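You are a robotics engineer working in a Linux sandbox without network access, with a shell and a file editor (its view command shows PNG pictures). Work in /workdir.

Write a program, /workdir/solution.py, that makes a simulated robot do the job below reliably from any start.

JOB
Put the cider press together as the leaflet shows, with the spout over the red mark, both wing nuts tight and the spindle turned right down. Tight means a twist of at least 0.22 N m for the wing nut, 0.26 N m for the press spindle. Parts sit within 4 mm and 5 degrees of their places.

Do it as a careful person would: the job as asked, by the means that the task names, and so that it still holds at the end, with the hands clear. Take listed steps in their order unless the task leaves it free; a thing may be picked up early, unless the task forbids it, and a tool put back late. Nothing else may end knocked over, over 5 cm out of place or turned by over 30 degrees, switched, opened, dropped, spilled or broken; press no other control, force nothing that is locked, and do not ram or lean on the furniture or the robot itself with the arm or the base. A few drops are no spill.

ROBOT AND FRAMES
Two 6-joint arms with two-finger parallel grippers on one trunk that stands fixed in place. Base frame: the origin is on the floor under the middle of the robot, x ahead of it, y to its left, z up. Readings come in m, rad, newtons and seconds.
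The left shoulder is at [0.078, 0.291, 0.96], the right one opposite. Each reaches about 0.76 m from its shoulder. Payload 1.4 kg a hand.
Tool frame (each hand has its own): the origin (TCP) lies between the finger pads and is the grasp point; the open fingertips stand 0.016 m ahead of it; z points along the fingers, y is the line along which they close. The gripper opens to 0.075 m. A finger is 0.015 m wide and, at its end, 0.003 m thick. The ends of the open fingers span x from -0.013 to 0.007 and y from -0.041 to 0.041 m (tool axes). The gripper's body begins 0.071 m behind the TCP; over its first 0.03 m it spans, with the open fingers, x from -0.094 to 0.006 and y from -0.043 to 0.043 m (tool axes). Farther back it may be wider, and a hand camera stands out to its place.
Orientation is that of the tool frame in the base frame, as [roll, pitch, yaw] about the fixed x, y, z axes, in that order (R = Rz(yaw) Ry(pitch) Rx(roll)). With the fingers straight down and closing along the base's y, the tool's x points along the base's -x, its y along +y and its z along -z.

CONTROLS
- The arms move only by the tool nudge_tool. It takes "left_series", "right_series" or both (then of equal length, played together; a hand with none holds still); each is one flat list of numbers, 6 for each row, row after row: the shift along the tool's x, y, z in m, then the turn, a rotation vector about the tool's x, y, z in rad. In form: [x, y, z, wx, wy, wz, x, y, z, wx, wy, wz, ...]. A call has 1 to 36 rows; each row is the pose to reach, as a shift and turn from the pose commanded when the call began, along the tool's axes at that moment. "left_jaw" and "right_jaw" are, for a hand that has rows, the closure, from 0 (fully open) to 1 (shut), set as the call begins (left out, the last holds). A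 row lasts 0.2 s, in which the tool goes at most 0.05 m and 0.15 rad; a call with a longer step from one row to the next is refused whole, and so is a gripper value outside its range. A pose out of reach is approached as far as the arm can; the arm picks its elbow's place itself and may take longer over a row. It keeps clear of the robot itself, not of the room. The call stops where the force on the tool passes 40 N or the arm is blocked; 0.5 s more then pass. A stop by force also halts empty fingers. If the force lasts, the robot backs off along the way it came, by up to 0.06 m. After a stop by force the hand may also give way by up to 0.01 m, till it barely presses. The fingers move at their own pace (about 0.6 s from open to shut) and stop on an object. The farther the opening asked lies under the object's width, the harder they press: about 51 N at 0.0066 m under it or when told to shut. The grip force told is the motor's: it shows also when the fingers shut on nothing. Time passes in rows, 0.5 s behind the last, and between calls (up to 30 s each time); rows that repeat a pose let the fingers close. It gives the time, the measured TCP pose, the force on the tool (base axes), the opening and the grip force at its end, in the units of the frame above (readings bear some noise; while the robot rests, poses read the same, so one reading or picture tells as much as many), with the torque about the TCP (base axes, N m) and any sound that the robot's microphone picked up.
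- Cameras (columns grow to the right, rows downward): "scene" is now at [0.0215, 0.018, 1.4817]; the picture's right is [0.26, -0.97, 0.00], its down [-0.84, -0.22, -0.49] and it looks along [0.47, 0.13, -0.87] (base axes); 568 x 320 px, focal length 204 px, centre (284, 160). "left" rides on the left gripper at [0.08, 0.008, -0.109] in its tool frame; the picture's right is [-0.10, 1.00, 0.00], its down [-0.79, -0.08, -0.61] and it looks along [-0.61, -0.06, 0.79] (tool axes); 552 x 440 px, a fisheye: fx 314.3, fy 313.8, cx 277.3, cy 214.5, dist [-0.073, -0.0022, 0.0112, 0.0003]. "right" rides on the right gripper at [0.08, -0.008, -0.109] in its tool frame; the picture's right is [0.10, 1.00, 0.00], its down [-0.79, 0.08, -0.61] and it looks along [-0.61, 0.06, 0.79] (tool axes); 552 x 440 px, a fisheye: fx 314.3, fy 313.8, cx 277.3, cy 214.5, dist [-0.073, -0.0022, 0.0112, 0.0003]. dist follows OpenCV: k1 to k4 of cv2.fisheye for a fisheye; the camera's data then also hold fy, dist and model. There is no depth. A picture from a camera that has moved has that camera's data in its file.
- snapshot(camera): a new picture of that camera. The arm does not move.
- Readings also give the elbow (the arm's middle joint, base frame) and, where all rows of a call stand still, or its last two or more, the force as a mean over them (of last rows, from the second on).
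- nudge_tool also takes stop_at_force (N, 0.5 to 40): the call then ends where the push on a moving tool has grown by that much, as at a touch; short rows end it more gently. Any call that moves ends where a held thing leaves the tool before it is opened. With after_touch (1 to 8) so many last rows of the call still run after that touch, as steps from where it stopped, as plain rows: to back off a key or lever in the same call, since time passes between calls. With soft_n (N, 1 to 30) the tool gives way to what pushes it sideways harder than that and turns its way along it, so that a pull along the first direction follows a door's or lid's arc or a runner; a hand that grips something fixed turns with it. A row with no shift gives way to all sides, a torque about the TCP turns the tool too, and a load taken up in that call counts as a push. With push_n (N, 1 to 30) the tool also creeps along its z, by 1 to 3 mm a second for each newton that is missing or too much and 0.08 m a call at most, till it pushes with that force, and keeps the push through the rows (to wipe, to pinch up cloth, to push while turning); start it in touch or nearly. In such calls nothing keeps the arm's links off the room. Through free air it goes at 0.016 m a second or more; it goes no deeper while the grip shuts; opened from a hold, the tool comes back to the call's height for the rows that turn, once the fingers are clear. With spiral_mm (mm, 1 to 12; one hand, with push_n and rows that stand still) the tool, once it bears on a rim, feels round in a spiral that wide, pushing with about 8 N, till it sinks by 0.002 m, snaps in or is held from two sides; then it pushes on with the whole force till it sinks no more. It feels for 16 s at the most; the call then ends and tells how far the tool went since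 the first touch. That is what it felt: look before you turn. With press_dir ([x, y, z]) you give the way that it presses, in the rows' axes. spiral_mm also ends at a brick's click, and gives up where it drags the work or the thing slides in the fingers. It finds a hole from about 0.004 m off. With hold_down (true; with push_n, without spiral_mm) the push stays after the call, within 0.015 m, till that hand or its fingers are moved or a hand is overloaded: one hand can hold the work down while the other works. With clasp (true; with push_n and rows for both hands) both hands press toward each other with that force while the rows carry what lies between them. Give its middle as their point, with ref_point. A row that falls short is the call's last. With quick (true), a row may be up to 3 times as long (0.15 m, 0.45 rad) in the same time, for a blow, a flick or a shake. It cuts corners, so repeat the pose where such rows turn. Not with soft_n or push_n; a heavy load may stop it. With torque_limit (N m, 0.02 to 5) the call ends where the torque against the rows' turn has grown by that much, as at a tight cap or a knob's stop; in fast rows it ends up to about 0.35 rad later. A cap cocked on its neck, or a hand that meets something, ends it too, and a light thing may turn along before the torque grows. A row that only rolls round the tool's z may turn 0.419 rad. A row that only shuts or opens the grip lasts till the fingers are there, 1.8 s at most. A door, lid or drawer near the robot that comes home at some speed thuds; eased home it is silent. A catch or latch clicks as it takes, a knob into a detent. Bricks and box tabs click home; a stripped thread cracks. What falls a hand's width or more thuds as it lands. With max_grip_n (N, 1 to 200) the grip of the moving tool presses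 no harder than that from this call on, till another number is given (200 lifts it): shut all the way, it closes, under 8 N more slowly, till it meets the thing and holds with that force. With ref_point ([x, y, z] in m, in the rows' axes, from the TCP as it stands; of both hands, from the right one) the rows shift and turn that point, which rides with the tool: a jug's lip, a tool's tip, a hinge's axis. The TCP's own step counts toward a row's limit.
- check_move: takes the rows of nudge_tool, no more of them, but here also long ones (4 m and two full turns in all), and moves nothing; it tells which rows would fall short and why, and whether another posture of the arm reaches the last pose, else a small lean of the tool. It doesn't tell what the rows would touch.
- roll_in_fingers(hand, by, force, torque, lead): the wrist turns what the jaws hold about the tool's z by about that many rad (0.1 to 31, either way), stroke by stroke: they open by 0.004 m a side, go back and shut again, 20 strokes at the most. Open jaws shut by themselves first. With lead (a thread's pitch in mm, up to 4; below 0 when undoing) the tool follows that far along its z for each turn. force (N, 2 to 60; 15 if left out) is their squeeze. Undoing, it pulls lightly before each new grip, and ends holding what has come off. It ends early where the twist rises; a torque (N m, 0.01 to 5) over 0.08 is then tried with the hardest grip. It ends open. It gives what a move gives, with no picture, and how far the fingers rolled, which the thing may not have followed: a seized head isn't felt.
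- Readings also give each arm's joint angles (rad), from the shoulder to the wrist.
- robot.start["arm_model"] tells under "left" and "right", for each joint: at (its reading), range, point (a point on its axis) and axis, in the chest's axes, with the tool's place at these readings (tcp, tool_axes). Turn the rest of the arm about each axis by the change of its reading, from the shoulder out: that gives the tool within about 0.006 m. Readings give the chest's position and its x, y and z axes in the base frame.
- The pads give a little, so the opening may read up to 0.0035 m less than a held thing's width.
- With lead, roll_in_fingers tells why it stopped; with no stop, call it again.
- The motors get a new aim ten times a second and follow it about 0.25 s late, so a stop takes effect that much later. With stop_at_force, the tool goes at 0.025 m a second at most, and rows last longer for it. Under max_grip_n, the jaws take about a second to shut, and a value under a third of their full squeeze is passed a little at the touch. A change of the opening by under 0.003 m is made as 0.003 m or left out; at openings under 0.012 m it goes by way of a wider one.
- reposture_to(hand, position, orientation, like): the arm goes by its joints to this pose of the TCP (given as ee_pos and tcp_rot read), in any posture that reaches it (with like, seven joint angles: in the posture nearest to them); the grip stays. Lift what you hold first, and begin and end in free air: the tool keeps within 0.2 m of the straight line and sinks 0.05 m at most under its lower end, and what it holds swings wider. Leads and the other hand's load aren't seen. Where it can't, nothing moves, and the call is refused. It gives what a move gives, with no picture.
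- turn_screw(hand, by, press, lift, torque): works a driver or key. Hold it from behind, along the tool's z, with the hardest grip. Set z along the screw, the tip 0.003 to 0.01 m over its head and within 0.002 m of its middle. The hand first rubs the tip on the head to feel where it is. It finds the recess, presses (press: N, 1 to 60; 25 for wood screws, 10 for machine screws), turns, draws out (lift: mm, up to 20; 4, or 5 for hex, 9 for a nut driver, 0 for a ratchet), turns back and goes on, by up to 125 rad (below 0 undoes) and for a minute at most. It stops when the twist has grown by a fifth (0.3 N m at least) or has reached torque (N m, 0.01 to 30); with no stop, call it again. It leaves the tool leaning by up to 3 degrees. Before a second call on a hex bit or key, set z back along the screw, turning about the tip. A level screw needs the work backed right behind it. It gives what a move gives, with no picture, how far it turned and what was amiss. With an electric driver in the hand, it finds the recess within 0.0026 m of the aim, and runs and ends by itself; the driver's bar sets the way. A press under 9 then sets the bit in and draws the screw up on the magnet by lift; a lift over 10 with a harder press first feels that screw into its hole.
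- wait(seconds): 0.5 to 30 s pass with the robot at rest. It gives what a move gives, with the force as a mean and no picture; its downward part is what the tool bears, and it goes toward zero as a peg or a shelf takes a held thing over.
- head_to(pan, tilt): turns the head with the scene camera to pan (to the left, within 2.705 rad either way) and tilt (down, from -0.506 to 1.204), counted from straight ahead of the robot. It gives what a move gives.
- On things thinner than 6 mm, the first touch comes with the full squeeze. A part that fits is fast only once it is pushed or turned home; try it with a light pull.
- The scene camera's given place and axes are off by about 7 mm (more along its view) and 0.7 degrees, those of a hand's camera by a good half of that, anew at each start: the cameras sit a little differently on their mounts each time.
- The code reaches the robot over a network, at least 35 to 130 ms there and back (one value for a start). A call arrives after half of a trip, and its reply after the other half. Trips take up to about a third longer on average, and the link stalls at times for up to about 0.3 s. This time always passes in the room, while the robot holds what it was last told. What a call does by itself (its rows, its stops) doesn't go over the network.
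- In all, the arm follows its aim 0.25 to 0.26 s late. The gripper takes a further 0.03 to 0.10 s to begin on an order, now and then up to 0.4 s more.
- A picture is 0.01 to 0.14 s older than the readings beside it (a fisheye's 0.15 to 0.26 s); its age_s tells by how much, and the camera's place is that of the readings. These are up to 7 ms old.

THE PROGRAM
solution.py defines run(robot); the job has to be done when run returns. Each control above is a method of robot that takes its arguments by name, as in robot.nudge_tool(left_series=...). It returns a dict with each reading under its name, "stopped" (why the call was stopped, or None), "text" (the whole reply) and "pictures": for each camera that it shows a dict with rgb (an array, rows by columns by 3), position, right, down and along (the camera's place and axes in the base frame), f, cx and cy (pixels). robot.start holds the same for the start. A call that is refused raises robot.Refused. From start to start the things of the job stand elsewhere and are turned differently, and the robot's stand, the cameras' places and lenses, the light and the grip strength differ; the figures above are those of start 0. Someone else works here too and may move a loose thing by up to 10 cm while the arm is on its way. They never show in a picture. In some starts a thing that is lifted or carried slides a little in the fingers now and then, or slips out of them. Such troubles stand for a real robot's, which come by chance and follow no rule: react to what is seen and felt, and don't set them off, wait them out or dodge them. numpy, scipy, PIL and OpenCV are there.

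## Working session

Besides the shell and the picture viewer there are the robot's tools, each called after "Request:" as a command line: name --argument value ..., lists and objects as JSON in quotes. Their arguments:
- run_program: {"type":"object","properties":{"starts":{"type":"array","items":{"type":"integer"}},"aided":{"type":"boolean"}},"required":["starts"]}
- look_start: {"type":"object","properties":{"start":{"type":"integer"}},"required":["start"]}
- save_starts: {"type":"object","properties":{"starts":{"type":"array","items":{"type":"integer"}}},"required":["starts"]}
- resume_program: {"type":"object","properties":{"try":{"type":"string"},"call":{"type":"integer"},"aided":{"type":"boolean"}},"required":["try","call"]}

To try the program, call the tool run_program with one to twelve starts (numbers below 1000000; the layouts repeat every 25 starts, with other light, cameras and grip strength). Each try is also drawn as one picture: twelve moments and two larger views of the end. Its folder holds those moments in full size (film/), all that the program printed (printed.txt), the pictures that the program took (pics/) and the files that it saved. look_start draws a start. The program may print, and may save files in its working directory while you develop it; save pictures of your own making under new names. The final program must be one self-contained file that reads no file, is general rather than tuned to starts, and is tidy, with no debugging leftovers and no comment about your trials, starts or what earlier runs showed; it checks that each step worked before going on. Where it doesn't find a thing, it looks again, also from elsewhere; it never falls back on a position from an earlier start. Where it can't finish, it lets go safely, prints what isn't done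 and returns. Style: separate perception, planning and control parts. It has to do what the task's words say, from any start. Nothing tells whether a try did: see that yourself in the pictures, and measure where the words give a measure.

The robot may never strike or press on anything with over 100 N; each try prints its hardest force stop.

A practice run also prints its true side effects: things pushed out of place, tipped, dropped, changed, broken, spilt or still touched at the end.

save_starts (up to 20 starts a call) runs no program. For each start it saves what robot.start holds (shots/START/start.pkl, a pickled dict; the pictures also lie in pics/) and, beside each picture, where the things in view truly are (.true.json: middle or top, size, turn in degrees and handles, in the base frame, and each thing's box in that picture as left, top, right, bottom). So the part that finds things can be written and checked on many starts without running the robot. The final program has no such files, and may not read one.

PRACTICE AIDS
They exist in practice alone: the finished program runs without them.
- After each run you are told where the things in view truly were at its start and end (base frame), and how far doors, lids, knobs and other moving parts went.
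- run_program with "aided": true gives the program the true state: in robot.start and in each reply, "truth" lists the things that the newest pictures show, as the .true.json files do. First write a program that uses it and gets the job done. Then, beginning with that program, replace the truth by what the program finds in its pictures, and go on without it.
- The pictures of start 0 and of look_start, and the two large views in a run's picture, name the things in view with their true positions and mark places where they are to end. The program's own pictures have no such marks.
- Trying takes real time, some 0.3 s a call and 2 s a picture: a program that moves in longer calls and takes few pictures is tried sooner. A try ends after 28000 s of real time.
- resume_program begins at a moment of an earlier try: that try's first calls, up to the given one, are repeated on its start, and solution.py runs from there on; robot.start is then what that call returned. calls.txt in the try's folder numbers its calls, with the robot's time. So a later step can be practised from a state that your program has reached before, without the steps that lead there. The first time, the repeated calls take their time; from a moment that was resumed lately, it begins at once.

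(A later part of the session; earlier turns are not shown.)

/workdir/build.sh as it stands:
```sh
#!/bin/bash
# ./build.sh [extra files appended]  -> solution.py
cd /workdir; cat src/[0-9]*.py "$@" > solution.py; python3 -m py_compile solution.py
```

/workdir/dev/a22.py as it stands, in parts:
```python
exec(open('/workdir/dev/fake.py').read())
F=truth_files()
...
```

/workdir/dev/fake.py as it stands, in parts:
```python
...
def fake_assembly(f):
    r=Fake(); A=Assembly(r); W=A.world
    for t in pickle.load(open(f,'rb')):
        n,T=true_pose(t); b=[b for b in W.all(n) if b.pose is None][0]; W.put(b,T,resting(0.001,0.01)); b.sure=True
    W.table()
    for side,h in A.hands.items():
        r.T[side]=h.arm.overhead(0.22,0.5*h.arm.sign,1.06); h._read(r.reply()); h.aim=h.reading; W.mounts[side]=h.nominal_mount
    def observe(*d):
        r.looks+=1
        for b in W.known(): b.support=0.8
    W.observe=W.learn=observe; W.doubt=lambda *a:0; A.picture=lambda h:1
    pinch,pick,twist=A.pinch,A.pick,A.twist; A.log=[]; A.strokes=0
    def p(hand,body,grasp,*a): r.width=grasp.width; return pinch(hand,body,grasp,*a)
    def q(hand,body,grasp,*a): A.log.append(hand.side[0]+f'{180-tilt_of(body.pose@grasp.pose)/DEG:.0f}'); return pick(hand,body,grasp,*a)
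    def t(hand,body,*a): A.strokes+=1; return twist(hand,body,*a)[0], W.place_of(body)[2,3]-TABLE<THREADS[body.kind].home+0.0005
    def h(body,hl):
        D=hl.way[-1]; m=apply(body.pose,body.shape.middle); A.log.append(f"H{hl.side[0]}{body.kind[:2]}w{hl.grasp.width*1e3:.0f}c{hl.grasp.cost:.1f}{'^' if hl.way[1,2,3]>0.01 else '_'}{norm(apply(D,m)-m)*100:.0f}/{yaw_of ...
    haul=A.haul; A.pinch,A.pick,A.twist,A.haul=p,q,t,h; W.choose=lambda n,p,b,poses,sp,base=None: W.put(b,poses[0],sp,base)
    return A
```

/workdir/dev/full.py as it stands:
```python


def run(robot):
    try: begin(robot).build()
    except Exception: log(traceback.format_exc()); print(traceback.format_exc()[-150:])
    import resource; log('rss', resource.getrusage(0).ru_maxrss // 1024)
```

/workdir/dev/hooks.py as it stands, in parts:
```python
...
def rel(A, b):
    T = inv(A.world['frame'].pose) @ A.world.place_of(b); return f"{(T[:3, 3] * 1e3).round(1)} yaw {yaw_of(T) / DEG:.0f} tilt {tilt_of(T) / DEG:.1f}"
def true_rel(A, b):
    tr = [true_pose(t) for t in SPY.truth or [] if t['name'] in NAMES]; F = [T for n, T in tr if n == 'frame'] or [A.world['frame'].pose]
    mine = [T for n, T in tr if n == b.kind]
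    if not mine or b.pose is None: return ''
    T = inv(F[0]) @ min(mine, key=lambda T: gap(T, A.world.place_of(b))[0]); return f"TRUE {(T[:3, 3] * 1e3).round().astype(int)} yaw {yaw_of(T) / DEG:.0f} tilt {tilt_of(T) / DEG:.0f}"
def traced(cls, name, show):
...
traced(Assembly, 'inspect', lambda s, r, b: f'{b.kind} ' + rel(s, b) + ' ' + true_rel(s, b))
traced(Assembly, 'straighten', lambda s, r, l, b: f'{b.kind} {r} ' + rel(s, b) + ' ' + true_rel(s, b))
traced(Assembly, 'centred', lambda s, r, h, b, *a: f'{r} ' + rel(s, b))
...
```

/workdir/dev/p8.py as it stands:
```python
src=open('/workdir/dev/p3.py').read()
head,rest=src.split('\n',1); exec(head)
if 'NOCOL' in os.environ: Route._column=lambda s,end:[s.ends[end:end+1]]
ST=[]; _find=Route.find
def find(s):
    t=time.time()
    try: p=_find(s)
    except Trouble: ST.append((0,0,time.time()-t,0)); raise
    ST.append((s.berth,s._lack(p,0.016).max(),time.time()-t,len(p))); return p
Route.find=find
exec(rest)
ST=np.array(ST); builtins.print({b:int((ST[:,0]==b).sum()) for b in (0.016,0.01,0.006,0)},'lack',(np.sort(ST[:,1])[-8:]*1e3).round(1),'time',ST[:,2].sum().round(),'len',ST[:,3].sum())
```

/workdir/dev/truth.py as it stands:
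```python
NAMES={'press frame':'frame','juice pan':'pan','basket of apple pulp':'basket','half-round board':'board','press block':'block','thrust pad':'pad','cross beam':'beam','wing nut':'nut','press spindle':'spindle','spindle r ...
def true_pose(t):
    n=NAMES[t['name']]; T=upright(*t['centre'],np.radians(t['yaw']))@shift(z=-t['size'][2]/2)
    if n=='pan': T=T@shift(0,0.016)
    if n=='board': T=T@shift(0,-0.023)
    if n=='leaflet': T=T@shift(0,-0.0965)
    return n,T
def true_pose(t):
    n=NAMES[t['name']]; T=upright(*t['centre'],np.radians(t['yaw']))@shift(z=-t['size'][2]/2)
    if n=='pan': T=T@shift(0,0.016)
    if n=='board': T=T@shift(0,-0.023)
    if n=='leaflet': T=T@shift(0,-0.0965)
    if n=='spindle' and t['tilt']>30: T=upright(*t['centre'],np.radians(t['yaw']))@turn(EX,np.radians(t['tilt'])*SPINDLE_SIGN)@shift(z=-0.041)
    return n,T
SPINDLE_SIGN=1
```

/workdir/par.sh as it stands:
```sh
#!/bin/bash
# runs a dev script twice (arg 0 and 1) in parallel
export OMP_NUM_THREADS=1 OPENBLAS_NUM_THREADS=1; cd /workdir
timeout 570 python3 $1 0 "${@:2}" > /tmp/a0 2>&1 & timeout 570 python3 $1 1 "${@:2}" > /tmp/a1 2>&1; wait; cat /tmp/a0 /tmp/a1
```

```bash
cd /workdir && cat src/20_perception.py
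```

```text
# ======================================================================== perception

WORKPLACE = np.array([(0.14, -0.45), (0.9, 0.66)])      # the corners of the area in which things are looked for
CELL = 0.002


def grid(area, step, z):
    x, y = np.mgrid[area[0, 0]:area[1, 0]:step, area[0, 1]:area[1, 1]:step]
    return np.stack([x, y, np.full_like(x, z)], -1)


class Picture:
    """A camera's picture, with the strength of its edges in each direction."""

    def __init__(self, data):
        self.rgb = np.ascontiguousarray(data["rgb"])
        self.focal = np.array([data["f"], data.get("fy", data["f"])], float)
        self.centre = np.array([data["cx"], data["cy"]], float)
        self.dist = np.asarray(data["dist"], float) if data.get("model") == "fisheye" else None
        axes = np.array([data["right"], data["down"], data["along"]], float).T
        self.given = pose(Rotation.from_matrix(axes).as_matrix(), data["position"])
        image = cv2.GaussianBlur(self.rgb.astype(np.float32), (0, 0), 0.6)
        level = cv2.GaussianBlur(image.mean(2), (0, 0), 6) + 25
        gx, gy = (cv2.Scharr(image, cv2.CV_32F, *d) / (32 * level[..., None]) for d in ((1, 0), (0, 1)))
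        self.sharp = np.dstack([(gx * gx).mean(2), (gx * gy).mean(2), (gy * gy).mean(2)])
        self.soft = 2 * cv2.GaussianBlur(self.sharp, (0, 0), 1.5)
        self.pose, self.maps = self.given, {}
        self.usable = np.zeros(level.shape, bool)
        self.usable[3:-3, 3:-3] = True
        if self.dist is not None:
            v, u = np.indices(level.shape)
            self.usable &= np.hypot(u - self.centre[0], v - self.centre[1]) < 0.93 * self.focal[0]

    def project(self, X):
        """Pixels of points given in the camera's axes."""
        if self.dist is None:
            return X[..., :2] / np.maximum(X[..., 2:], 1e-3) * self.focal + self.centre
        r = np.hypot(X[..., 0], X[..., 1]) + 1e-9
        angle = np.minimum(np.arctan2(r, X[..., 2]), 1.6)
        a2, k = angle * angle, self.dist
        scale = angle * (1 + a2 * (k[0] + a2 * (k[1] + a2 * (k[2] + a2 * k[3])))) / r
        return X[..., :2] * scale[..., None] * self.focal + self.centre

    def rays(self, pixels):
        xy = (np.asarray(pixels, float) - self.centre) / self.focal
        if self.dist is not None:
            xy = cv2.fisheye.undistortPoints(xy.reshape(-1, 1, 2), np.eye(3), self.dist).reshape(xy.shape)
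        return unit(np.concatenate([xy, np.ones_like(xy[..., :1])], -1))

    def leave_out(self, shape, eye_pose, grow):
        """Bars the pixels that a shape covers; eye_pose is the camera's pose in the shape's axes."""
        height, width = self.usable.shape
        v, u = np.mgrid[0:height:2, 0:width:2] + 0.5
        far = apply(eye_pose, self.rays(np.stack([u, v], -1).reshape(-1, 2)))
        covered = shape.hides(eye_pose[:3, 3], far, grow).reshape(u.shape)
        self.usable &= ~covered.repeat(2, 0).repeat(2, 1)[:height, :width]

    def shows(self, pixels):
        u, v = np.rint(pixels[..., 0]).astype(int), np.rint(pixels[..., 1]).astype(int)
        return self.usable[np.clip(v, 0, self.usable.shape[0] - 1), np.clip(u, 0, self.usable.shape[1] - 1)]

    def strength(self, pixels, normal, soft=False):
        """Contrast across the given directions, less that along them."""
        J = cv2.remap(self.soft if soft else self.sharp, pixels.astype(np.float32), None, cv2.INTER_LINEAR)
        nx, ny = normal[..., 0].astype(np.float32), normal[..., 1].astype(np.float32)
        across = np.maximum(J[..., 0] * nx * nx + 2 * J[..., 1] * nx * ny + J[..., 2] * ny * ny, 0)
        return np.maximum(np.sqrt(across) - 0.7 * np.sqrt(np.maximum(J[..., 0] + J[..., 2] - across, 0)), 0)

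    def normals(self, X, tangent):
        pixels = self.project(X)
        along = unit(self.project(X + 1e-4 * tangent) - pixels)
        return pixels, np.stack([-along[..., 1], along[..., 0]], -1)

    def locate(self, X):
        """Pixels of points given in the base frame."""
        return self.project(apply(inv(self.pose), X))

    def tints(self, pixels):
        """The logarithms of red over blue and of red over green."""
        rgb = cv2.remap(self.rgb, pixels.reshape(1, -1, 2).astype(np.float32), None, cv2.INTER_LINEAR) + 4.0
        return np.log(rgb[0, :, :1] / rgb[0, :, :0:-1]).reshape(pixels.shape)

    def painted(self, kind, poses):
        """For each pose, the share of a part's least matching colour that the picture bears out."""
        table = self.locate(grid(WORKPLACE, 0.02, TABLE))
        grey = np.percentile(self.tints(table[self.shows(table)]), 35, 0) if self.shows(table).sum() > 20 else 0
        shares = []
        for colour, points in PAINT[kind]:
            pixels = self.locate(apply(poses, points))
            warm, red = np.moveaxis(self.tints(pixels) - grey, -1, 0)
            fits = dict(red=red > 0.4, wood=(warm > 0.22) & (red < 0.5), grey=warm < 0.3)[colour]
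            shares.append(np.where(self.shows(pixels), fits, 0.4).mean(1))
        return np.min(shares, 0)

    def covers(self, area):
        """The corners of that part of an area which the picture shows from near enough; None if there is none."""
        X = grid(area, 0.01, TABLE)
        X = X[self.shows(self.locate(X)) & (norm(X - self.pose[:3, 3]) < (0.65 if self.dist is not None else 2))]
        return np.array([X[:, :2].min(0), X[:, :2].max(0)]) if len(X) > 10 else None

    def edge_maps(self, area, height, cell):
        """How clearly, from 0 to 255, a level edge shows at that height: a map for each of eight directions."""
        key = area.tobytes(), height, cell
        if key not in self.maps:
            pixels = self.locate(grid(area, CELL, height)).astype(np.float32)
            dx, dy = np.gradient(pixels, axis=(0, 1))
            shown, self.maps[key] = self.shows(pixels), []
            for angle in np.arange(8, dtype=np.float32) * np.pi / 8:
                along = np.cos(angle) * dx + np.sin(angle) * dy
                length = cv2.magnitude(*cv2.split(along))[..., None] + 1e-9
                strength = self.strength(pixels, along[..., ::-1] * np.float32([-1, 1]) / length)
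                clear = np.where(shown, 255 * strength ** 2 / (strength ** 2 + 0.025 ** 2), 50).astype(np.uint8)
                clear = cv2.blur(cv2.dilate(clear, np.ones((cell // 2 * 2 + 1,) * 2)), (2 * cell - 1,) * 2)
                self.maps[key].append(clear[::cell, ::cell].astype(np.uint16))
        return self.maps[key]


class Outline:
    """The edges of a shape that a picture should show when the shape has about the pose M in the camera's axes."""

    def __init__(self, picture, shape, M, others=()):
        self.picture, self.shape = picture, shape
        eye = inv(M)[:3, 3]
        X, tangent = shape.edges(eye)
        seen = picture.shows(picture.project(apply(M, X)))
        X, tangent = X[seen], tangent[seen]
        seen = ~shape.hides(eye, X)
        for other, N in others:
            a, b = apply(M, shape.middle), apply(N, other.middle)
            if norm(unit(a) - unit(b)) < 1.2 * (shape.radius / norm(a) + other.radius / norm(b)):
                seen &= ~other.hides(inv(N)[:3, 3], apply(inv(N) @ M, X), other.halo)
        self.X, self.tangent = X[seen], tangent[seen]
        near = np.flatnonzero(norm(self.X - shape.telltale) < 0.015) if shape.telltale else []
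        self.telltale = near if len(near) > 24 else None        # the samples on the telltale, if that is in view

    def __len__(self):
        return len(self.X)

    def match(self, M, reach):
        """For each sample: its pixel and normal, the offset of the likeliest edge within reach, and its weight."""
        pixels, normal = self.picture.normals(apply(M, self.X), self.tangent @ M[:3, :3].T)
        steps = np.arange(-reach - 0.5, reach + 0.51, 0.5)
        profile = self.picture.strength(pixels[:, None] + steps[:, None] * normal[:, None], normal[:, None])
        inner = profile[:, 1:-1]
        clear = ((inner > profile[:, :-2]) & (inner >= profile[:, 2:])) * inner ** 2 / (inner ** 2 + 0.02 ** 2)
        k = (clear * inner ** 0.25 * np.exp(-0.5 * (steps[1:-1] / (0.6 * reach)) ** 2)).argmax(1)
        i = np.arange(len(k))
        a, b, c = profile[i, k], profile[i, k + 1], profile[i, k + 2]
        offset = steps[k + 1] + 0.25 * (a - c) / np.minimum(a - 2 * b + c, -1e-9)
        return pixels, normal, np.where(clear[i, k] > 0, offset, 0), clear[i, k]

    def support(self, M):
        """The share of the outline that lies on edges of the picture; none if the telltale is missing."""
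        if len(self) < 8 or (self.telltale is not None and self.match(M, 3)[3][self.telltale].mean() < 0.4):
            return 0.0
        _, _, offset, weight = self.match(M, 1.5)
        return float((weight * np.exp(-0.5 * (offset / 0.7) ** 2)).mean())

    def normal_equations(self, M, reach):
        """Information matrix and vector for a twist of the shape in its own axes."""
        pixels, normal, offset, weight = self.match(M, reach)
        nudged = self.picture.project(apply(M, self.X[None] + 1e-5 * np.eye(3)[:, None]))
        slope = ((nudged - pixels) * normal).sum(-1).T / 1e-5
        J = np.hstack([slope, np.cross(self.X, slope)])
        weight = weight / (1 + (offset / (0.4 * reach)) ** 2) ** 2 / 1.2 ** 2
        H, g = J.T @ (J * weight[:, None]), J.T @ (weight * offset)
        view = apply(M, self.shape.middle) @ M[:3, :3]
        bias = np.diag([(0.0006 * norm(view)) ** 2] * 3 + [(0.0008 * norm(view) / self.shape.radius) ** 2] * 3)
        bias[:3, :3] += np.outer(view, view) * (0.0008 * norm(view) / self.shape.radius) ** 2
        about = adjoint(pose(p=self.shape.middle))
        damping = np.linalg.inv(np.eye(6) + H @ about @ bias @ about.T)
        return damping @ H, damping @ g

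    def refine(self, M, covariance, reaches=(4, 3, 2, 1.5)):
        """The pose near M that fits the picture best, moving only as the covariance allows."""
        root, moved = matrix_root(covariance), np.zeros(6)
        for reach in reaches if len(self) >= 8 else ():
            H, g = self.normal_equations(M @ from_twist(root @ moved), reach)
            moved += np.linalg.solve(np.eye(6) + root.T @ H @ root, root.T @ g - moved)
        return M @ from_twist(root @ moved)


def search_twists(picture, X, tangent, M, covariance, keep=4, draws=3000):
    """Tries random twists of edge samples that have the pose M; returns the few that meet the most edges."""
    thin = max(1, len(X) // 120)
    X, tangent = X[::thin], tangent[::thin]
    _, normal = picture.normals(apply(M, X), tangent @ M[:3, :3].T)
    rng, root = np.random.default_rng(0), matrix_root(covariance)

    def score(draws, soft):
        pixels = picture.project(apply(M @ from_twist(draws @ root.T), X))
        strength = picture.strength(pixels, normal[None], soft) * picture.shows(pixels)
        return (strength / (strength + 0.03)).mean(1) - 0.003 * (draws ** 2).sum(1)

    tried = 1.2 * rng.standard_normal((draws, 6)) * np.minimum(np.arange(draws) / 100, 1)[:, None]
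    best = tried[np.argsort(-score(tried, True))[:3 * keep]]
    for scale, soft in ((0.25, True), (0.1, False)):
        near = best[:, None] + scale * rng.standard_normal((80, 6)) * (np.arange(80) > 0)[:, None]
        scores = score(near.reshape(-1, 6), soft).reshape(len(best), -1)
        best = near[np.arange(len(best)), scores.argmax(1)][np.argsort(-scores.max(1))]
    return best[:keep] @ root.T


def sweep(picture, shape, lie, area, count=150):
    """Lays the upper edges of a shape over every place and yaw in an area. Returns the best poses and their scores."""
    cell, above = int(shape.radius / CELL / 35) + 1, apply(inv(lie), 10 * EZ)
    X, tangent = shape.edges(above)
    X, tangent, seen = apply(lie, X), tangent @ lie[:3, :3].T, ~shape.hides(above, X)
    X, tangent = (v[seen & (np.abs(tangent[:, 2]) < 0.5)] for v in (X, tangent))
    few = np.unique((X / max(shape.radius / 10, CELL)).round(), axis=0, return_index=True)[1][:250]
    X, heading, step, margin = X[few], np.arctan2(tangent[few, 1], tangent[few, 0]), cell * CELL, 36
    area = area + margin * step * np.array([[-1], [1]])
    maps = [picture.edge_maps(area, TABLE + 2 * CELL * round(z / (2 * CELL)), cell) for z in X[:, 2]]
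    rows, columns = np.array(maps[0][0].shape) - 2 * margin
    best, yaws = np.zeros((2, rows, columns), np.uint16)
    for yaw in range(0, 360, 5):
        cells = (apply(turn(EZ, yaw * DEG), X)[:, :2] / step).round().astype(int) + margin
        total = np.zeros_like(best)
        for (i, j), level, direction in zip(cells, maps, ((heading / DEG + yaw) / 22.5).round().astype(int) % 8):
            total += level[direction][i:i + rows, j:j + columns]
        yaws[total > best], best = yaw, np.maximum(total, best)
    peaks = np.argwhere(best >= cv2.dilate(best, np.ones((7, 7))))
    peaks = tuple(peaks[np.argsort(-1.0 * best[tuple(peaks.T)])[:count]].T)
    x, y = area[0][:, None] + (np.array(peaks) + margin) * step
    return upright(x, y, TABLE, yaws[peaks] * DEG) @ lie, best[peaks] / 255 / len(X)


def pixel_spread(picture, X, M, covariance):
    """How far, in pixels, the points may lie from where they are expected."""
    X = X[::max(1, len(X) // 20)]
    moved = picture.project(apply(M @ from_twist(matrix_root(covariance).T), X)) - picture.project(apply(M, X))
    return float(np.sqrt((moved ** 2).sum((0, 2)).mean()))


def find_mount(side, nominal, pictures):
    """Where the hand's camera truly sits on the gripper, from pictures of the open fingers."""
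    M = inv(nominal)
    shape = finger_outline(side, nominal[:3, 3])
    outlines = [Outline(picture, shape, M) for picture in pictures]
    view = nominal[:3, 2]
    loose = np.diag([0.003 ** 2] * 3 + [0.0] * 3)
    loose[:3, :3] += 0.005 ** 2 * np.outer(view, view)
    fits = []
    for outline in outlines:
        for twist in search_twists(outline.picture, outline.X, outline.tangent, M, loose, keep=3):
            fits.append(outline.refine(M @ from_twist(twist), loose))
    M = max(fits, key=lambda fit: sum(outline.support(fit) for outline in outlines))
    for reach in (2, 1.5, 1.5):
        H, g = map(sum, zip(*(outline.normal_equations(M, reach) for outline in outlines)))
        M = M @ pose(p=np.linalg.solve(H[:3, :3] + np.eye(3), g[:3]))
    return inv(M)


class Body:
    """A thing on the table or in a hand. While a hand holds it, its pose is given in that tool's axes."""

    def __init__(self, kind, block):
        self.kind, self.shape, self.block = kind, SHAPES[kind], block
        self.pose, self.hand, self.width = None, None, None     # the width is the one between the fingers
        self.support = None         # how well the last picture bore the pose out; None if it didn't show the thing
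        self.fitted = kind == "frame"   # whether it is part of the press by now
        self.sure, self.misses = False, 0   # whether it has been found from two places, and how often that failed
        self.lies = usual_lies_of(kind)     # the lies in which it is looked for
< truncated lines 266-368 >
...her."""
        slope = np.zeros((len(self.covariance), 6))
        for other in self.known():
            if other is body or (other.fitted and body.fitted):
                slope[other.block] = adjoint(inv(other.pose) @ body.level_axes)
        self.covariance += slope @ np.diag(resting(lateral, yaw, 0, 0) ** 2) @ slope.T

    def jostle(self, lateral):
        """Allows for a shift of the press, and for one that large of each part that lies loose in it."""
        self.shake(self["frame"], 0.0007, 0.007)
        for body in self.known():
            if body.fitted and body.kind in STACK:
                yaw = 0.5 * lateral / body.shape.radius + 0.005 * (body.kind == "block")
                self.loosen(body, resting(lateral, yaw, 0, 0))

    def arm_moved(self, side, q, opening):
        """Takes new readings. Joints that have turned may have taken up their slack the other way."""
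        if side in self.joints:
            kept = np.exp(-np.abs(q - self.joints[side]) / 0.02)
            slack = np.arange(len(self.covariance))[self.blocks[side]][Kinematics.SLACK]
            self.arms[side].faults[Kinematics.SLACK] *= kept
            self.covariance[slack] *= kept[:, None]
            self.covariance[:, slack] *= kept
            self.covariance[slack, slack] += (1 - kept ** 2) * Kinematics.FAULT_SPREAD[Kinematics.SLACK] ** 2
        self.joints[side], self.openings[side] = q, opening

    def camera(self, name, picture):
        """The camera's pose, and how its twist depends on the filter's state."""
        slope = np.zeros((6, len(self.covariance)))
        if name == "scene":
            slope[:, self.blocks[name]] = np.eye(6)
            return picture.given @ self.head_fault, slope
        arm = self.arms[name]
        trials = arm.faults + 1e-6 * np.eye(len(arm.faults) + 1, len(arm.faults), -1)
        poses = arm.true_chain(self.joints[name], trials)[-1] @ self.mounts[name]
        slope[:, self.blocks[name]] = to_twist(inv(poses[0]) @ poses[1:]).T / 1e-6
        return poses[0], slope

    def expected(self, name, picture):
        """For each known body: its pose in the camera's axes, and how its twist depends on the filter's state."""
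        C, camera_slope = self.camera(name, picture)
        result = {}
        for body in self.known():
            M = inv(self.mounts[name]) @ body.pose if body.hand == name else inv(C) @ self.place_of(body)
            slope = -adjoint(inv(M)) @ camera_slope * (body.hand != name)
            slope[:, body.block] += np.eye(6)
            result[body] = M, slope
        return result

    def _correct(self, step):
        for side, arm in self.arms.items():
            arm.faults = arm.faults + step[self.blocks[side]]
        self.head_fault = self.head_fault @ from_twist(step[self.blocks["scene"]])
        for body in self.known():
            body.pose = body.pose @ from_twist(step[body.block])

    @staticmethod
    def _outline(picture, body, M, expected):
        others = [(other.shape, N) for other, (N, _) in expected.items() if other is not body]
        return Outline(picture, body.shape, M, others)

    def _best_fit(self, picture, body, expected):
        """The body's best pose in the picture within what the filter allows, with its outline and support."""
        M, slope = expected[body]
        covariance = slope @ self.covariance @ slope.T
        outline = self._outline(picture, body, M, expected)
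        if len(outline) < 20:
            return M, outline, None
        spread = pixel_spread(picture, outline.X, M, covariance)
        twists = [np.zeros(6)]
        if spread > 1.2:
            draws = int(np.clip(150 * spread ** 2, 500, 12000))
            twists += list(search_twists(picture, outline.X, outline.tangent, M, covariance, draws=draws))
        fits = [outline.refine(M @ from_twist(twist), covariance, (3, 2, 1.5)) for twist in twists]
        M = max(fits, key=outline.support)
        if spread > 3:
            outline = self._outline(picture, body, M, expected)
        M = outline.refine(M, covariance, (2, 1.5, 1.5))
        return M, outline, outline.support(M)

    def try_fit(self, name, picture, body):
        """The outline and the support of the body's best pose in the picture; nothing is learnt from it."""
        _, outline, support = self._best_fit(picture, body, self.expected(name, picture))
        return outline, support or 0.0

    def calibrated(self, name, picture):
        """Whether it is known well enough where the camera looks."""
        slope = self.camera(name, picture)[1][3:]
        return np.trace(slope @ self.covariance @ slope.T) < 0.025 ** 2

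    def snapshot(self):
        return (self.covariance.copy(), self.head_fault, [arm.faults for arm in self.arms.values()],
                [(body.pose, body.support) for body in self.bodies])

    def return_to(self, snapshot):
        self.covariance, self.head_fault, faults, states = snapshot
        for arm, arm_faults in zip(self.arms.values(), faults):
            arm.faults = arm_faults
        for body, state in zip(self.bodies, states):
            body.pose, body.support = state

    def doubt(self, name, picture, body, spread=None):
        """Allows for a larger shift of the body, or for one of this spread, if the picture fits clearly better so."""
        expected, kept = self.expected(name, picture), self.covariance.copy()
        near = self._best_fit(picture, body, expected)[2]
        if spread is not None:
            self.loosen(body, spread)
        elif body.hand:
            self.slide(body, 0.004, 0.12)
        else:
            self.shake(body, 0.005, 0.002 / body.shape.radius + 0.02)
        wide = self._best_fit(picture, body, expected)[2]
        lead = dict(pad=0.15, spindle=0.15, nut=0.1).get(body.kind, 0.02) if body.hand else 0.07
        if near is None or wide is None or wide < max(near + lead, self.AGREES):
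            self.covariance = kept

    def choose(self, name, picture, body, poses, spread, base=None):
        """Starts the body anew from the pose that the picture bears out best; in doubt, from the first."""
        supports = []
        for T in poses:
            self.put(body, T, spread, base)
            supports.append(self.try_fit(name, picture, body)[1] + 0.04 * (not supports))
        self.put(body, poses[np.argmax(supports)], spread, base)

    def learn(self, name, picture, doubted=(), only=None):
        """Fits the known things to a picture one by one, best known and largest first, and learns from each fit."""
        for body in doubted:
            self.doubt(name, picture, body)
        expected = self.expected(name, picture)

        def rank(body):
            M = expected[body][0]
            own = np.sqrt(np.trace(self.covariance[body.block, body.block][:3, :3]))
            return (own + 0.003) * norm(apply(M, body.shape.middle)) / body.shape.radius + (body.kind == "leaflet")

        for body in only or sorted(expected, key=rank):
            body.support = None
            M, slope = expected[body]
            small = body.shape.radius < 0.03 * norm(apply(M, body.shape.middle))
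            if small or body.hand not in (None, name) or (body.kind == "platform" and name != "scene"):
                continue
            fit, outline, body.support = self._best_fit(picture, body, expected)
            if body.support is None or body.support < self.AGREES:
                continue
            H, g = outline.normal_equations(fit, 1.5)
            spread = self.covariance @ slope.T
            gain = spread @ np.linalg.inv(np.eye(6) + H @ slope @ spread)
            self._correct(gain @ (g + H @ to_twist(inv(M) @ fit)))
            self.covariance -= gain @ H @ spread.T
            self.covariance = (self.covariance + self.covariance.T) / 2
            expected = self.expected(name, picture)
        picture.pose = self.camera(name, picture)[0]

    def observe(self, name, picture, doubted=()):
        """Learns from a picture. If it fits badly, it is tried again with less taken for known."""
        before = self.snapshot()
        self.learn(name, picture, doubted)
        seen = {body: body.support for body in self.known() if body.support is not None}
        if name in self.arms and seen and (min(seen.values()) < self.AGREES or sum(seen.values()) < 0.55 * len(seen)):
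            first = self.snapshot()
            self.return_to(before)
            self.covariance[self.blocks[name], self.blocks[name]] += np.diag((0.3 * Kinematics.FAULT_SPREAD) ** 2)
            for body in seen:
                self.loosen(body, resting(0.002, 0.0015 / body.shape.radius, 0, 0) * (not body.hand))
            self.learn(name, picture, doubted)
            if sum((body.support or 0) - support - 0.03 for body, support in seen.items()) < 0.3:
                self.return_to(first)
                picture.pose = self.camera(name, picture)[0]
        self._watch(self["frame"])

    @staticmethod
    def _watch(body):
        """A body that three pictures running fail to show in its place has to be found anew."""
        if body.sure and body.support is not None:
            body.misses = (body.misses + 1) * (body.support < 0.3)
            body.sure = body.misses < 3


class Finder:
    """Finds the things whose places aren't known."""

    def __init__(self, world):
        self.world = world
        self.press = {}         # while the frame is being looked for: the last poses of it and of the parts in it

    def forget(self, body):
        if body.kind == "frame" and body.pose is not None:
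            self.press = {other: other.pose for other in self.world.known() if other.fitted}
            for other in self.press:
                other.pose = None
        body.pose, body.sure, body.misses, body.fitted = None, False, 0, body.kind == "frame"

    def guess(self, body, T):
        """Starts the body from a rough pose. A frame brings its parts along, and then keeps facing the same way."""
        riders = [other for other in self.press if other is not body] if body.kind == "frame" else []
        if riders and gap(self.press[body], T)[1] > np.pi / 2:
            T = T @ turn(EZ, np.pi)
        lateral, yaw = 0.002 + 0.015 * body.shape.radius, min(0.15, 0.008 / body.shape.radius)
        aloft, in_rest = propped(body.kind, T), body.kind == "spindle" and not tipped(T)
        self.world.lay(body, T, resting(lateral, yaw, 0.004 if aloft or in_rest else 0.0003, 0.08 if aloft else 0.002))
        for other in riders:
            self.world.put(other, T @ inv(self.press[body]) @ self.press[other], resting(0.002, 0.05), body)

    def view(self, picture, body, poses):
        """For each pose: whether the picture would show the body well, how much of it overlaps the known things there,
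        and whether it would touch one."""
        X, eye = apply(poses, body.shape.bulk).reshape(-1, 3), picture.pose[:3, 3]
        (hidden, overlap), distance = np.zeros((2, len(X)), bool), np.full(len(X), np.inf)
        for other in self.world.known():
            if other is not body and not (other.fitted and body.fitted):
                local, e = (apply(inv(self.world.place_of(other)), v) for v in (X, eye))
                hidden |= other.shape.hides(e, local)
                slack = 0.02 * ((body.kind, other.kind) == ("spindle", "rest"))     # the spindle may stand in the rest
                distance = np.minimum(distance, other.shape.distance(local) + slack)
                overlap |= other.shape.hides(e, 2 * local - e, 0.004) & (other.kind != "rest")
        shown, hidden, inside, overlap, touching = (v.reshape(len(poses), len(body.shape.bulk)).mean(1) for v in (
            picture.shows(picture.locate(X)), hidden, distance < -0.002, overlap, distance < 0.006))
        size = picture.focal[0] * body.shape.radius / norm(poses[:, :3, 3] - eye)
        return (shown > 0.8) & (hidden < 0.4) & (inside < 0.1) & (size > 13.5), overlap, touching > 0

    def detect(self, name, picture, body, area):
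        """Starts the body from the pose in which the picture shows it clearly, if there is one in the area."""
        poses, scores = map(np.concatenate, zip(*(sweep(picture, body.shape, lie, area) for lie in body.lies)))
        turns = dict(frame=2, pan=4).get(body.kind, 1)
        headings = turn(EZ, np.arange(turns) * 2 * np.pi / turns)
        poses = (poses[np.argsort(-scores)[:1500], None] @ headings).reshape(-1, 4, 4)
        poses = poses[picture.painted(body.kind, poses) > 0.45]
        good, overlap, touching = self.view(picture, body, poses)
        aloft = propped(body.kind, poses)
        doubt = np.where(aloft, 0.06, 0.25 * overlap * (body.shape.radius < 0.06))
        order = sorted(np.flatnonzero(good & (touching | ~aloft)), key=lambda i: overlap[i] > 0.5 and not aloft[i])
        best, most = None, 0
        for i in order[:8 + len(body.lies) // 2]:
            self.guess(body, poses[i])
            outline, support = self.world.try_fit(name, picture, body)
            merit = (support - doubt[i]) * (outline.telltale is not None or not body.shape.telltale)
            if merit > CLEARLY[body.kind] and (merit - 0.3) * np.sqrt(len(outline)) > most:
                best, most = poses[i], (merit - 0.3) * np.sqrt(len(outline))
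        self.forget(body)
        if best is not None:
            self.guess(body, best)
            self.world.learn(name, picture, only=[body])
        return best is not None

    def confirm(self, name, picture, body):
        """Finds the body afresh. If it is where it was seen before, it is sure; if it stays unseen, it is given up."""
        world, middle = self.world, apply(body.pose, body.shape.middle)
        before, kept, misses = body.pose, world.snapshot(), body.misses + picture.shows(picture.locate(middle))
        area = picture.covers(middle[:2] + np.array([[-0.03], [0.03]]))
        if area is not None and self.view(picture, body, before[None])[0][0]:
            self.forget(body)
            found = self.detect(name, picture, body, area)
            if found and body.shape.apart(inv(before) @ body.pose) > 0.01:
                return
            world.return_to(kept)
            body.sure, misses = found, 0 if found else misses + 2
        body.misses = misses
        if misses > 4 and not body.sure:
            self.forget(body)

    def search(self, name, picture):
        """Learns from the known things in a picture, checks the unsure ones, and looks for the missing ones."""
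        world = self.world
        world.observe(name, picture)
        area = picture.covers(WORKPLACE)
        for body in world.bodies if area is not None and world.calibrated(name, picture) else ():
            if body.pose is not None and not body.sure and name != "scene":
                self.confirm(name, picture, body)
            if body.pose is None and not body.sure:
                body.sure = self.detect(name, picture, body, area) and body.kind == "leaflet"
```

```bash
cd /workdir && sed -n 262,372p src/20_perception.py
```

```text
        self.support = None         # how well the last picture bore the pose out; None if it didn't show the thing
        self.fitted = kind == "frame"   # whether it is part of the press by now
        self.sure, self.misses = False, 0   # whether it has been found from two places, and how often that failed
        self.lies = usual_lies_of(kind)     # the lies in which it is looked for

    @property
    def fallen(self):
        return fallen(self.kind, self.pose)

    @property
    def level_axes(self):
        """The base frame's axes at the middle of the thing, which lies at rest."""
        return pose(p=apply(self.pose, self.shape.middle))


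def resting(lateral, yaw, height=0.0001, tilt=0.001):
    """The spread of the pose of a thing that stands on something."""
    return np.array([lateral, lateral, height, tilt, tilt, yaw])


class World:
    """One Kalman filter over the faults of the arms and of the head camera, and the poses of all things."""

    KINDS = ("frame", "leaflet", "pan", "basket", "beam", "rest", "board", "board", "block", "spindle", "pad",
             "nut", "nut", "platform")
    AGREES = 0.33

    def __init__(self):
        self.arms = {side: Kinematics(side) for side in ("left", "right")}
        self.mounts, self.joints, self.openings = {}, {}, {}
        self.head_fault, self.ground = np.eye(4), np.zeros((0, 2))
        n = len(Kinematics.FAULT_SPREAD)
        self.blocks = {"left": slice(0, n), "right": slice(n, 2 * n), "scene": slice(2 * n, 2 * n + 6)}
        self.bodies = [Body(kind, slice(2 * n + 6 * i, 2 * n + 6 * i + 6)) for i, kind in enumerate(self.KINDS, 1)]
        self.covariance = np.diag(np.r_[Kinematics.FAULT_SPREAD, Kinematics.FAULT_SPREAD, 0.005, 0.005, 0.01,
                                        [0.01] * 3, np.zeros(6 * len(self.bodies))] ** 2)
        self["platform"].pose, self["platform"].sure = np.eye(4), True

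    def all(self, kind):
        return [body for body in self.bodies if body.kind == kind]

    def __getitem__(self, kind):
        return self.all(kind)[0]

    def parts(self):
        return [body for kind in ORDER for body in self.all(kind)]

    def known(self):
        return [body for body in self.bodies if body.pose is not None]

    def uppermost(self):
        """The parts of the stack on which nothing lies yet."""
        fitted = [body for body in self.parts() if body.fitted]
        return [body for body in fitted if body.kind == fitted[-1].kind and body.kind in STACK]

    def tool(self, side):
        return self.arms[side].true_chain(self.joints[side])[-1]

    def load(self, side):
        return next((body for body in self.bodies if body.hand == side), None)

    def table(self):
        """The part of the table that is surely there, as half planes: what lies between the things on it."""
        points = np.vstack([self.ground] + [apply(body.pose, body.shape.bulk)[:, :2] for body in self.known()
                                            if not body.hand and body.kind != "platform"])
        hull = ConvexHull(points)
        self.ground = points[hull.vertices]
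        return hull.equations

    def place_of(self, body):
        return self.tool(body.hand) @ body.pose if body.hand else body.pose

    def put(self, body, T, spread=np.zeros(6), base=None):
        """Starts the body's pose anew from this one, which may hang on another body's."""
        body.pose, body.hand = T, None
        self.covariance[body.block] = self.covariance[:, body.block] = 0
        if base:
            A = adjoint(inv(T) @ base.pose)
            self.covariance[body.block] = A @ self.covariance[base.block]
            self.covariance[:, body.block] = self.covariance[:, base.block] @ A.T
        self.loosen(body, spread)

    def lay(self, body, T, spread, base=None):
        """Puts the body at rest. If it lies on its side, it may also have rolled."""
        self.put(body, T, spread, base)
        self.loosen(body, [0, 0, 0, 0.02 * tipped(T), 0, 0.15 * (abs(T[2, 2]) < 0.4)], np.eye(4))

    def loosen(self, body, spread, axes=None):
        """Adds to the spread of the body's pose: in level axes, or in others that are given in the body's own."""
        A = adjoint(inv(body.pose) @ body.level_axes if axes is None else axes)
        self.covariance[body.block, body.block] += A @ np.diag(np.square(spread)) @ A.T

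    def take(self, body, side, grasp):
        """The fingers have shut on the body, and so have centred and squared it between them."""
        miss = to_twist(inv(self.tool(side)) @ body.pose @ grasp.pose) * [1, 0, 1, 0, 1, 0]
        self.put(body, from_twist(miss) @ inv(grasp.pose), [0.0003] * 3 + [0.008] * 3)
        body.hand, body.width, body.fitted, body.lies = side, grasp.width, False, lies_of(body.kind)
        self.slide(body, 0.001, 0.03)

    def slide(self, body, distance, angle):
        """Allows for a held body's sliding along the pads. A thin wall can also cock between them."""
        cocking = angle if body.kind in VESSELS else 0.1 * angle
        pads = inv(body.pose) @ shift(z=0.008)
        self.loosen(body, [distance, 0.1 * distance, distance, cocking, angle, cocking], pads)

    def shake(self, body, lateral, yaw):
        """Allows for a level shift of the body; the parts of the press shift together."""
        slope = np.zeros((len(self.covariance), 6))
        for other in self.known():
            if other is body or (other.fitted and body.fitted):
                slope[other.block] = adjoint(inv(other.pose) @ body.level_axes)
```

```bash
cd /workdir && python3 - <<'E'
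import re
p='dev/hooks.py'; s=open(p).read()
s=s.replace("traced(Assembly, 'straighten', lambda s, r, l, b: f'{b.kind} {r} ' + rel(s, b) + ' ' + true_rel(s, b))",
"traced(Assembly, 'straighten', lambda s, r, b, l: f'{b.kind} {r} ' + rel(s, b) + ' ' + true_rel(s, b) if b.fitted else '')\ntraced(Assembly, 'sits', lambda s, r, b: f'{b.kind} {r}')\ntraced(Assembly, 'search_press', lambda s, r, b: f'{b.kind} {b.fitted}')")
open(p,'w').write(s)
p='dev/fake.py'; s=open(p).read()
s=s.replace("W.doubt=lambda *a:0;","W.doubt=lambda *a:0; W.try_fit=lambda *a:(None,0.0);")
open(p,'w').write(s)
E
cat dev/lib.py | head -30; ./par.sh dev/p8.py 0 1 14 22 5 11
```

```text
"""dev helpers: loads the production sources into this namespace"""
import glob,pickle,json,time,sys,os
for _f in sorted(glob.glob('/workdir/src/[0-9]*.py')): exec(compile(open(_f).read(),_f,'exec'))
exec(open('/workdir/dev/truth.py').read())
np.set_printoptions(precision=3,suppress=True,linewidth=170)
def overlay(pic,items,scale=2,crop=None):
    im=np.clip(255*(pic.rgb[:,:,::-1]/255.)**0.75,0,255).astype(np.uint8)
    im=cv2.resize(im,None,fx=scale,fy=scale,interpolation=cv2.INTER_CUBIC)
    for i,(shape,M) in enumerate(items):
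        o=Outline(pic,shape,M,items[:i]+items[i+1:])
        if not len(o): continue
        px,n,off,w=o.match(M,1.5)
        for p,ww in zip((px+0.5)*scale-0.5,w):
            u,v=int(round(p[0])),int(round(p[1]))
            im[max(v-1,0):v+1,max(u-1,0):u+1]=(0,255,0) if ww>0.3 else (255,0,255)
    if crop is not None: im=im[int(crop[1]*scale):int(crop[3]*scale),int(crop[0]*scale):int(crop[2]*scale)]
    return im
def sheet(ims,cols,name='a.png'):
    h=max(i.shape[0] for i in ims); w=max(i.shape[1] for i in ims)
    out=np.zeros((h*((len(ims)+cols-1)//cols),w*cols,3),np.uint8)
    for k,i in enumerate(ims): out[k//cols*h:k//cols*h+i.shape[0],k%cols*w:k%cols*w+i.shape[1]]=i
    cv2.imwrite('/workdir/view/'+name,out)
def read_tool(d,side): return pose(Rotation.from_euler('xyz',d[side+'_tcp_rot']).as_matrix(),d[side+'_ee_pos'])
def start_data(s): return pickle.load(open(f'/workdir/shots/{s%25}/start.pkl','rb'))
def start_truth(s):
    T={}
    for f in glob.glob(f'/workdir/shots/{s%25}/pics/*.true.json'):
        for t in json.load(open(f))['things']: T[t['name'],tuple(t['centre'])]=t
    return list(T.values())
def layout_world(f):
0 pan l8|bas l22|boa l22|boa r15|blo r15|pad r15|bea l0|nut r15|nut r30|spi l22 17s sim 315s
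14 pan l15|bas l8|boa r15r22|boa r0r30|blo r22|pad l0|bea l0|nut l15|nut l22|spi l22 23s sim 335s
5 pan l38|bas l30|boa r22|boa r30|blo l0|pad l15|bea l30|nut r22|nut r38|spi Hlspw14c1.3^14/-4 Hlspw14c1.0_5/55 Hlspw14c0.9_13/41 l2(20s) 38s sim 344s
rss 217
{0.016: 101, 0.01: 0, 0.006: 0, 0: 0} lack [-0.3 -0.2 -0.2 -0.2 -0.1 -0.1 -0.  -0. ] time 43.0 len 13103.0
1 pan l22|bas l22|boa l0|boa l8|blo l0|pad l30|bea l8|nut r38|nut r8l15|spi Hrspw9c2.4^9/3 l42(8s) 28s sim 360s
22 pan l8|bas l30|boa r38|boa r30l38|blo l8|pad r8l15|bea l23|nut l30|nut l22|spi Hlspw9c2.9^15/-9 Hlspw14c1.3^14/-65 l16(11s) 36s sim 400s
11 early Hlspw9c2.9_2/13 |pan l22|early Hlspw9c2.9^0/4 |bas l23|early Hlspw9c2.9^18/11 |boa r8l30|boa l8|blo l15|pad l45|bea l38|nut r30|nut r45l22|spi Hlspw9c2.5^9/68 l39 48s sim 422s
rss 213
{0.016: 112, 0.01: 1, 0.006: 0, 0: 0} lack [-0.2 -0.1 -0.1 -0.1 -0.1 -0.1 -0.1  0.7] time 51.0 len 16342.0
```

```bash
cd /workdir && ./par.sh dev/p10.py 0 1 2 3 4 6 7 8 9 10 2>&1 | cut -c1-900
```

```text
0 38s 2x left met | pan ? | basket ? | right met | left met | pad ? | nut ? | left stop | right stop | OK
2 58s left met | 2x left stop | basket ? | left stop | pad ? | right met | OK
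4 49s board ? | block ? | left met | nut ? | left met | 3x nut ? | spindle ? | spindle slip | 3x spindle ? | OK
7 62s basket ? | left met | board doesn't go in as it is held | board ? | board slip | block ? | 3x beam ? | right stop | 2x nut ? | OK
9 144s pan ? | basket ? | board ? | beam ? | nut slip | 3x nut ? | left stop | nut ? | left met | 2x nut ? | right met | right stop | spindle ? | right met | OK
1 71s board slip | left met | right met | board slip | board ? | 2x block ? | OK
3 61s left met | basket ? | left met | right met | board ? | right stop | block ? | 2x pad ? | nut ? | left met | 2x spindle ? | left stop | 2x spindle ? | OK
6 57s frame ? | left met | board ? | 3x block ? | left met | left stop | OK
8 32s 2x board ? | block ? | left stop | 2x spindle ? | OK
10 91s board ? | board doesn't go in as it is held | board slip | left stop | board slip | board ? | block ? | block slip | 5x right stop | pad ? | 2x nut ? | left stop | 2x nut ? | OK
```

```bash
cd /workdir && ./par.sh dev/p11.py nut 24 2>&1 | cut -c1-200
```

```text
0 1 [0.24 0.11] 123 Hl l40>43>0 l15 10s
2 20 [0.39 0.46] 90 l38>24>0 l8 3s
4 18 [0.33 0.19] 180 l45>123>123 l32>43>0 l22 4s
6 11 [0.66 0.17] 123 !no hand gets at the nut.>123>123 Hl Hl l40>43>0 l22 19s
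8 17 [0.62 0.28] 90 Hl l30>24>0 l15 8s
10 19 [0.47 0.09] 180 l38>123>123 r40>43>0 r30 4s
12 15 [0.42 0.38] 123 Hl l40>43>0 l15 11s
14 3 [ 0.27 -0.02] 90 l38>24>0 l15 15s
16 13 [0.53 0.22] 180 l38>123>123 l40>43>0 l7 4s
18 22 [ 0.52 -0.03] 123 Hr r40>43>0 r30 12s
20 22 [0.63 0.26] 90 Hl l30>24>0 l15 7s
22 19 [ 0.39 -0.03] 180 l45>123>123 Hl l40>43>0 l8 12s
1 11 [ 0.68 -0.12] 180 r45>123>123 r40>43>0 r30 4s
3 20 [0.5 0. ] 123 Hr r40>43>0 r30 9s
5 16 [ 0.49 -0.03] 90 r8>43>0 l30 3s
7 23 [0.3  0.19] 180 l45>123>123 Hl l40>43>0 l15 8s
9 10 [0.31 0.26] 123 Hl r40>43>0 r38 11s
11 3 [0.65 0.29] 90 l22>34>0 l15 2s
13 22 [0.53 0.41] 180 l38>123>123 r33>43>0 r30 3s
15 23 [0.64 0.33] 123 Hl Hl l40>43>0 r30 8s
17 18 [ 0.67 -0.03] 90 !no hand gets at the nut.>90>90 !no hand gets at the nut.>90>90 !no hand gets at the nut.>90>90 !no hand gets at the nut.>90>90 !no hand gets at the nut.>90>90 !no hand gets at 
19 14 [ 0.5  -0.02] 180 r45>123>123 Hl r40>43>0 r22 10s
21 7 [0.23 0.43] 123 l32>43>0 r30 7s
23 0 [0.5  0.26] 90 l45>0>0 l8 3s
```

```bash
cd /workdir && cp -r src old/src_041 && ./build.sh dev/hooks.py dev/full.py
```

```text
(no output)
```

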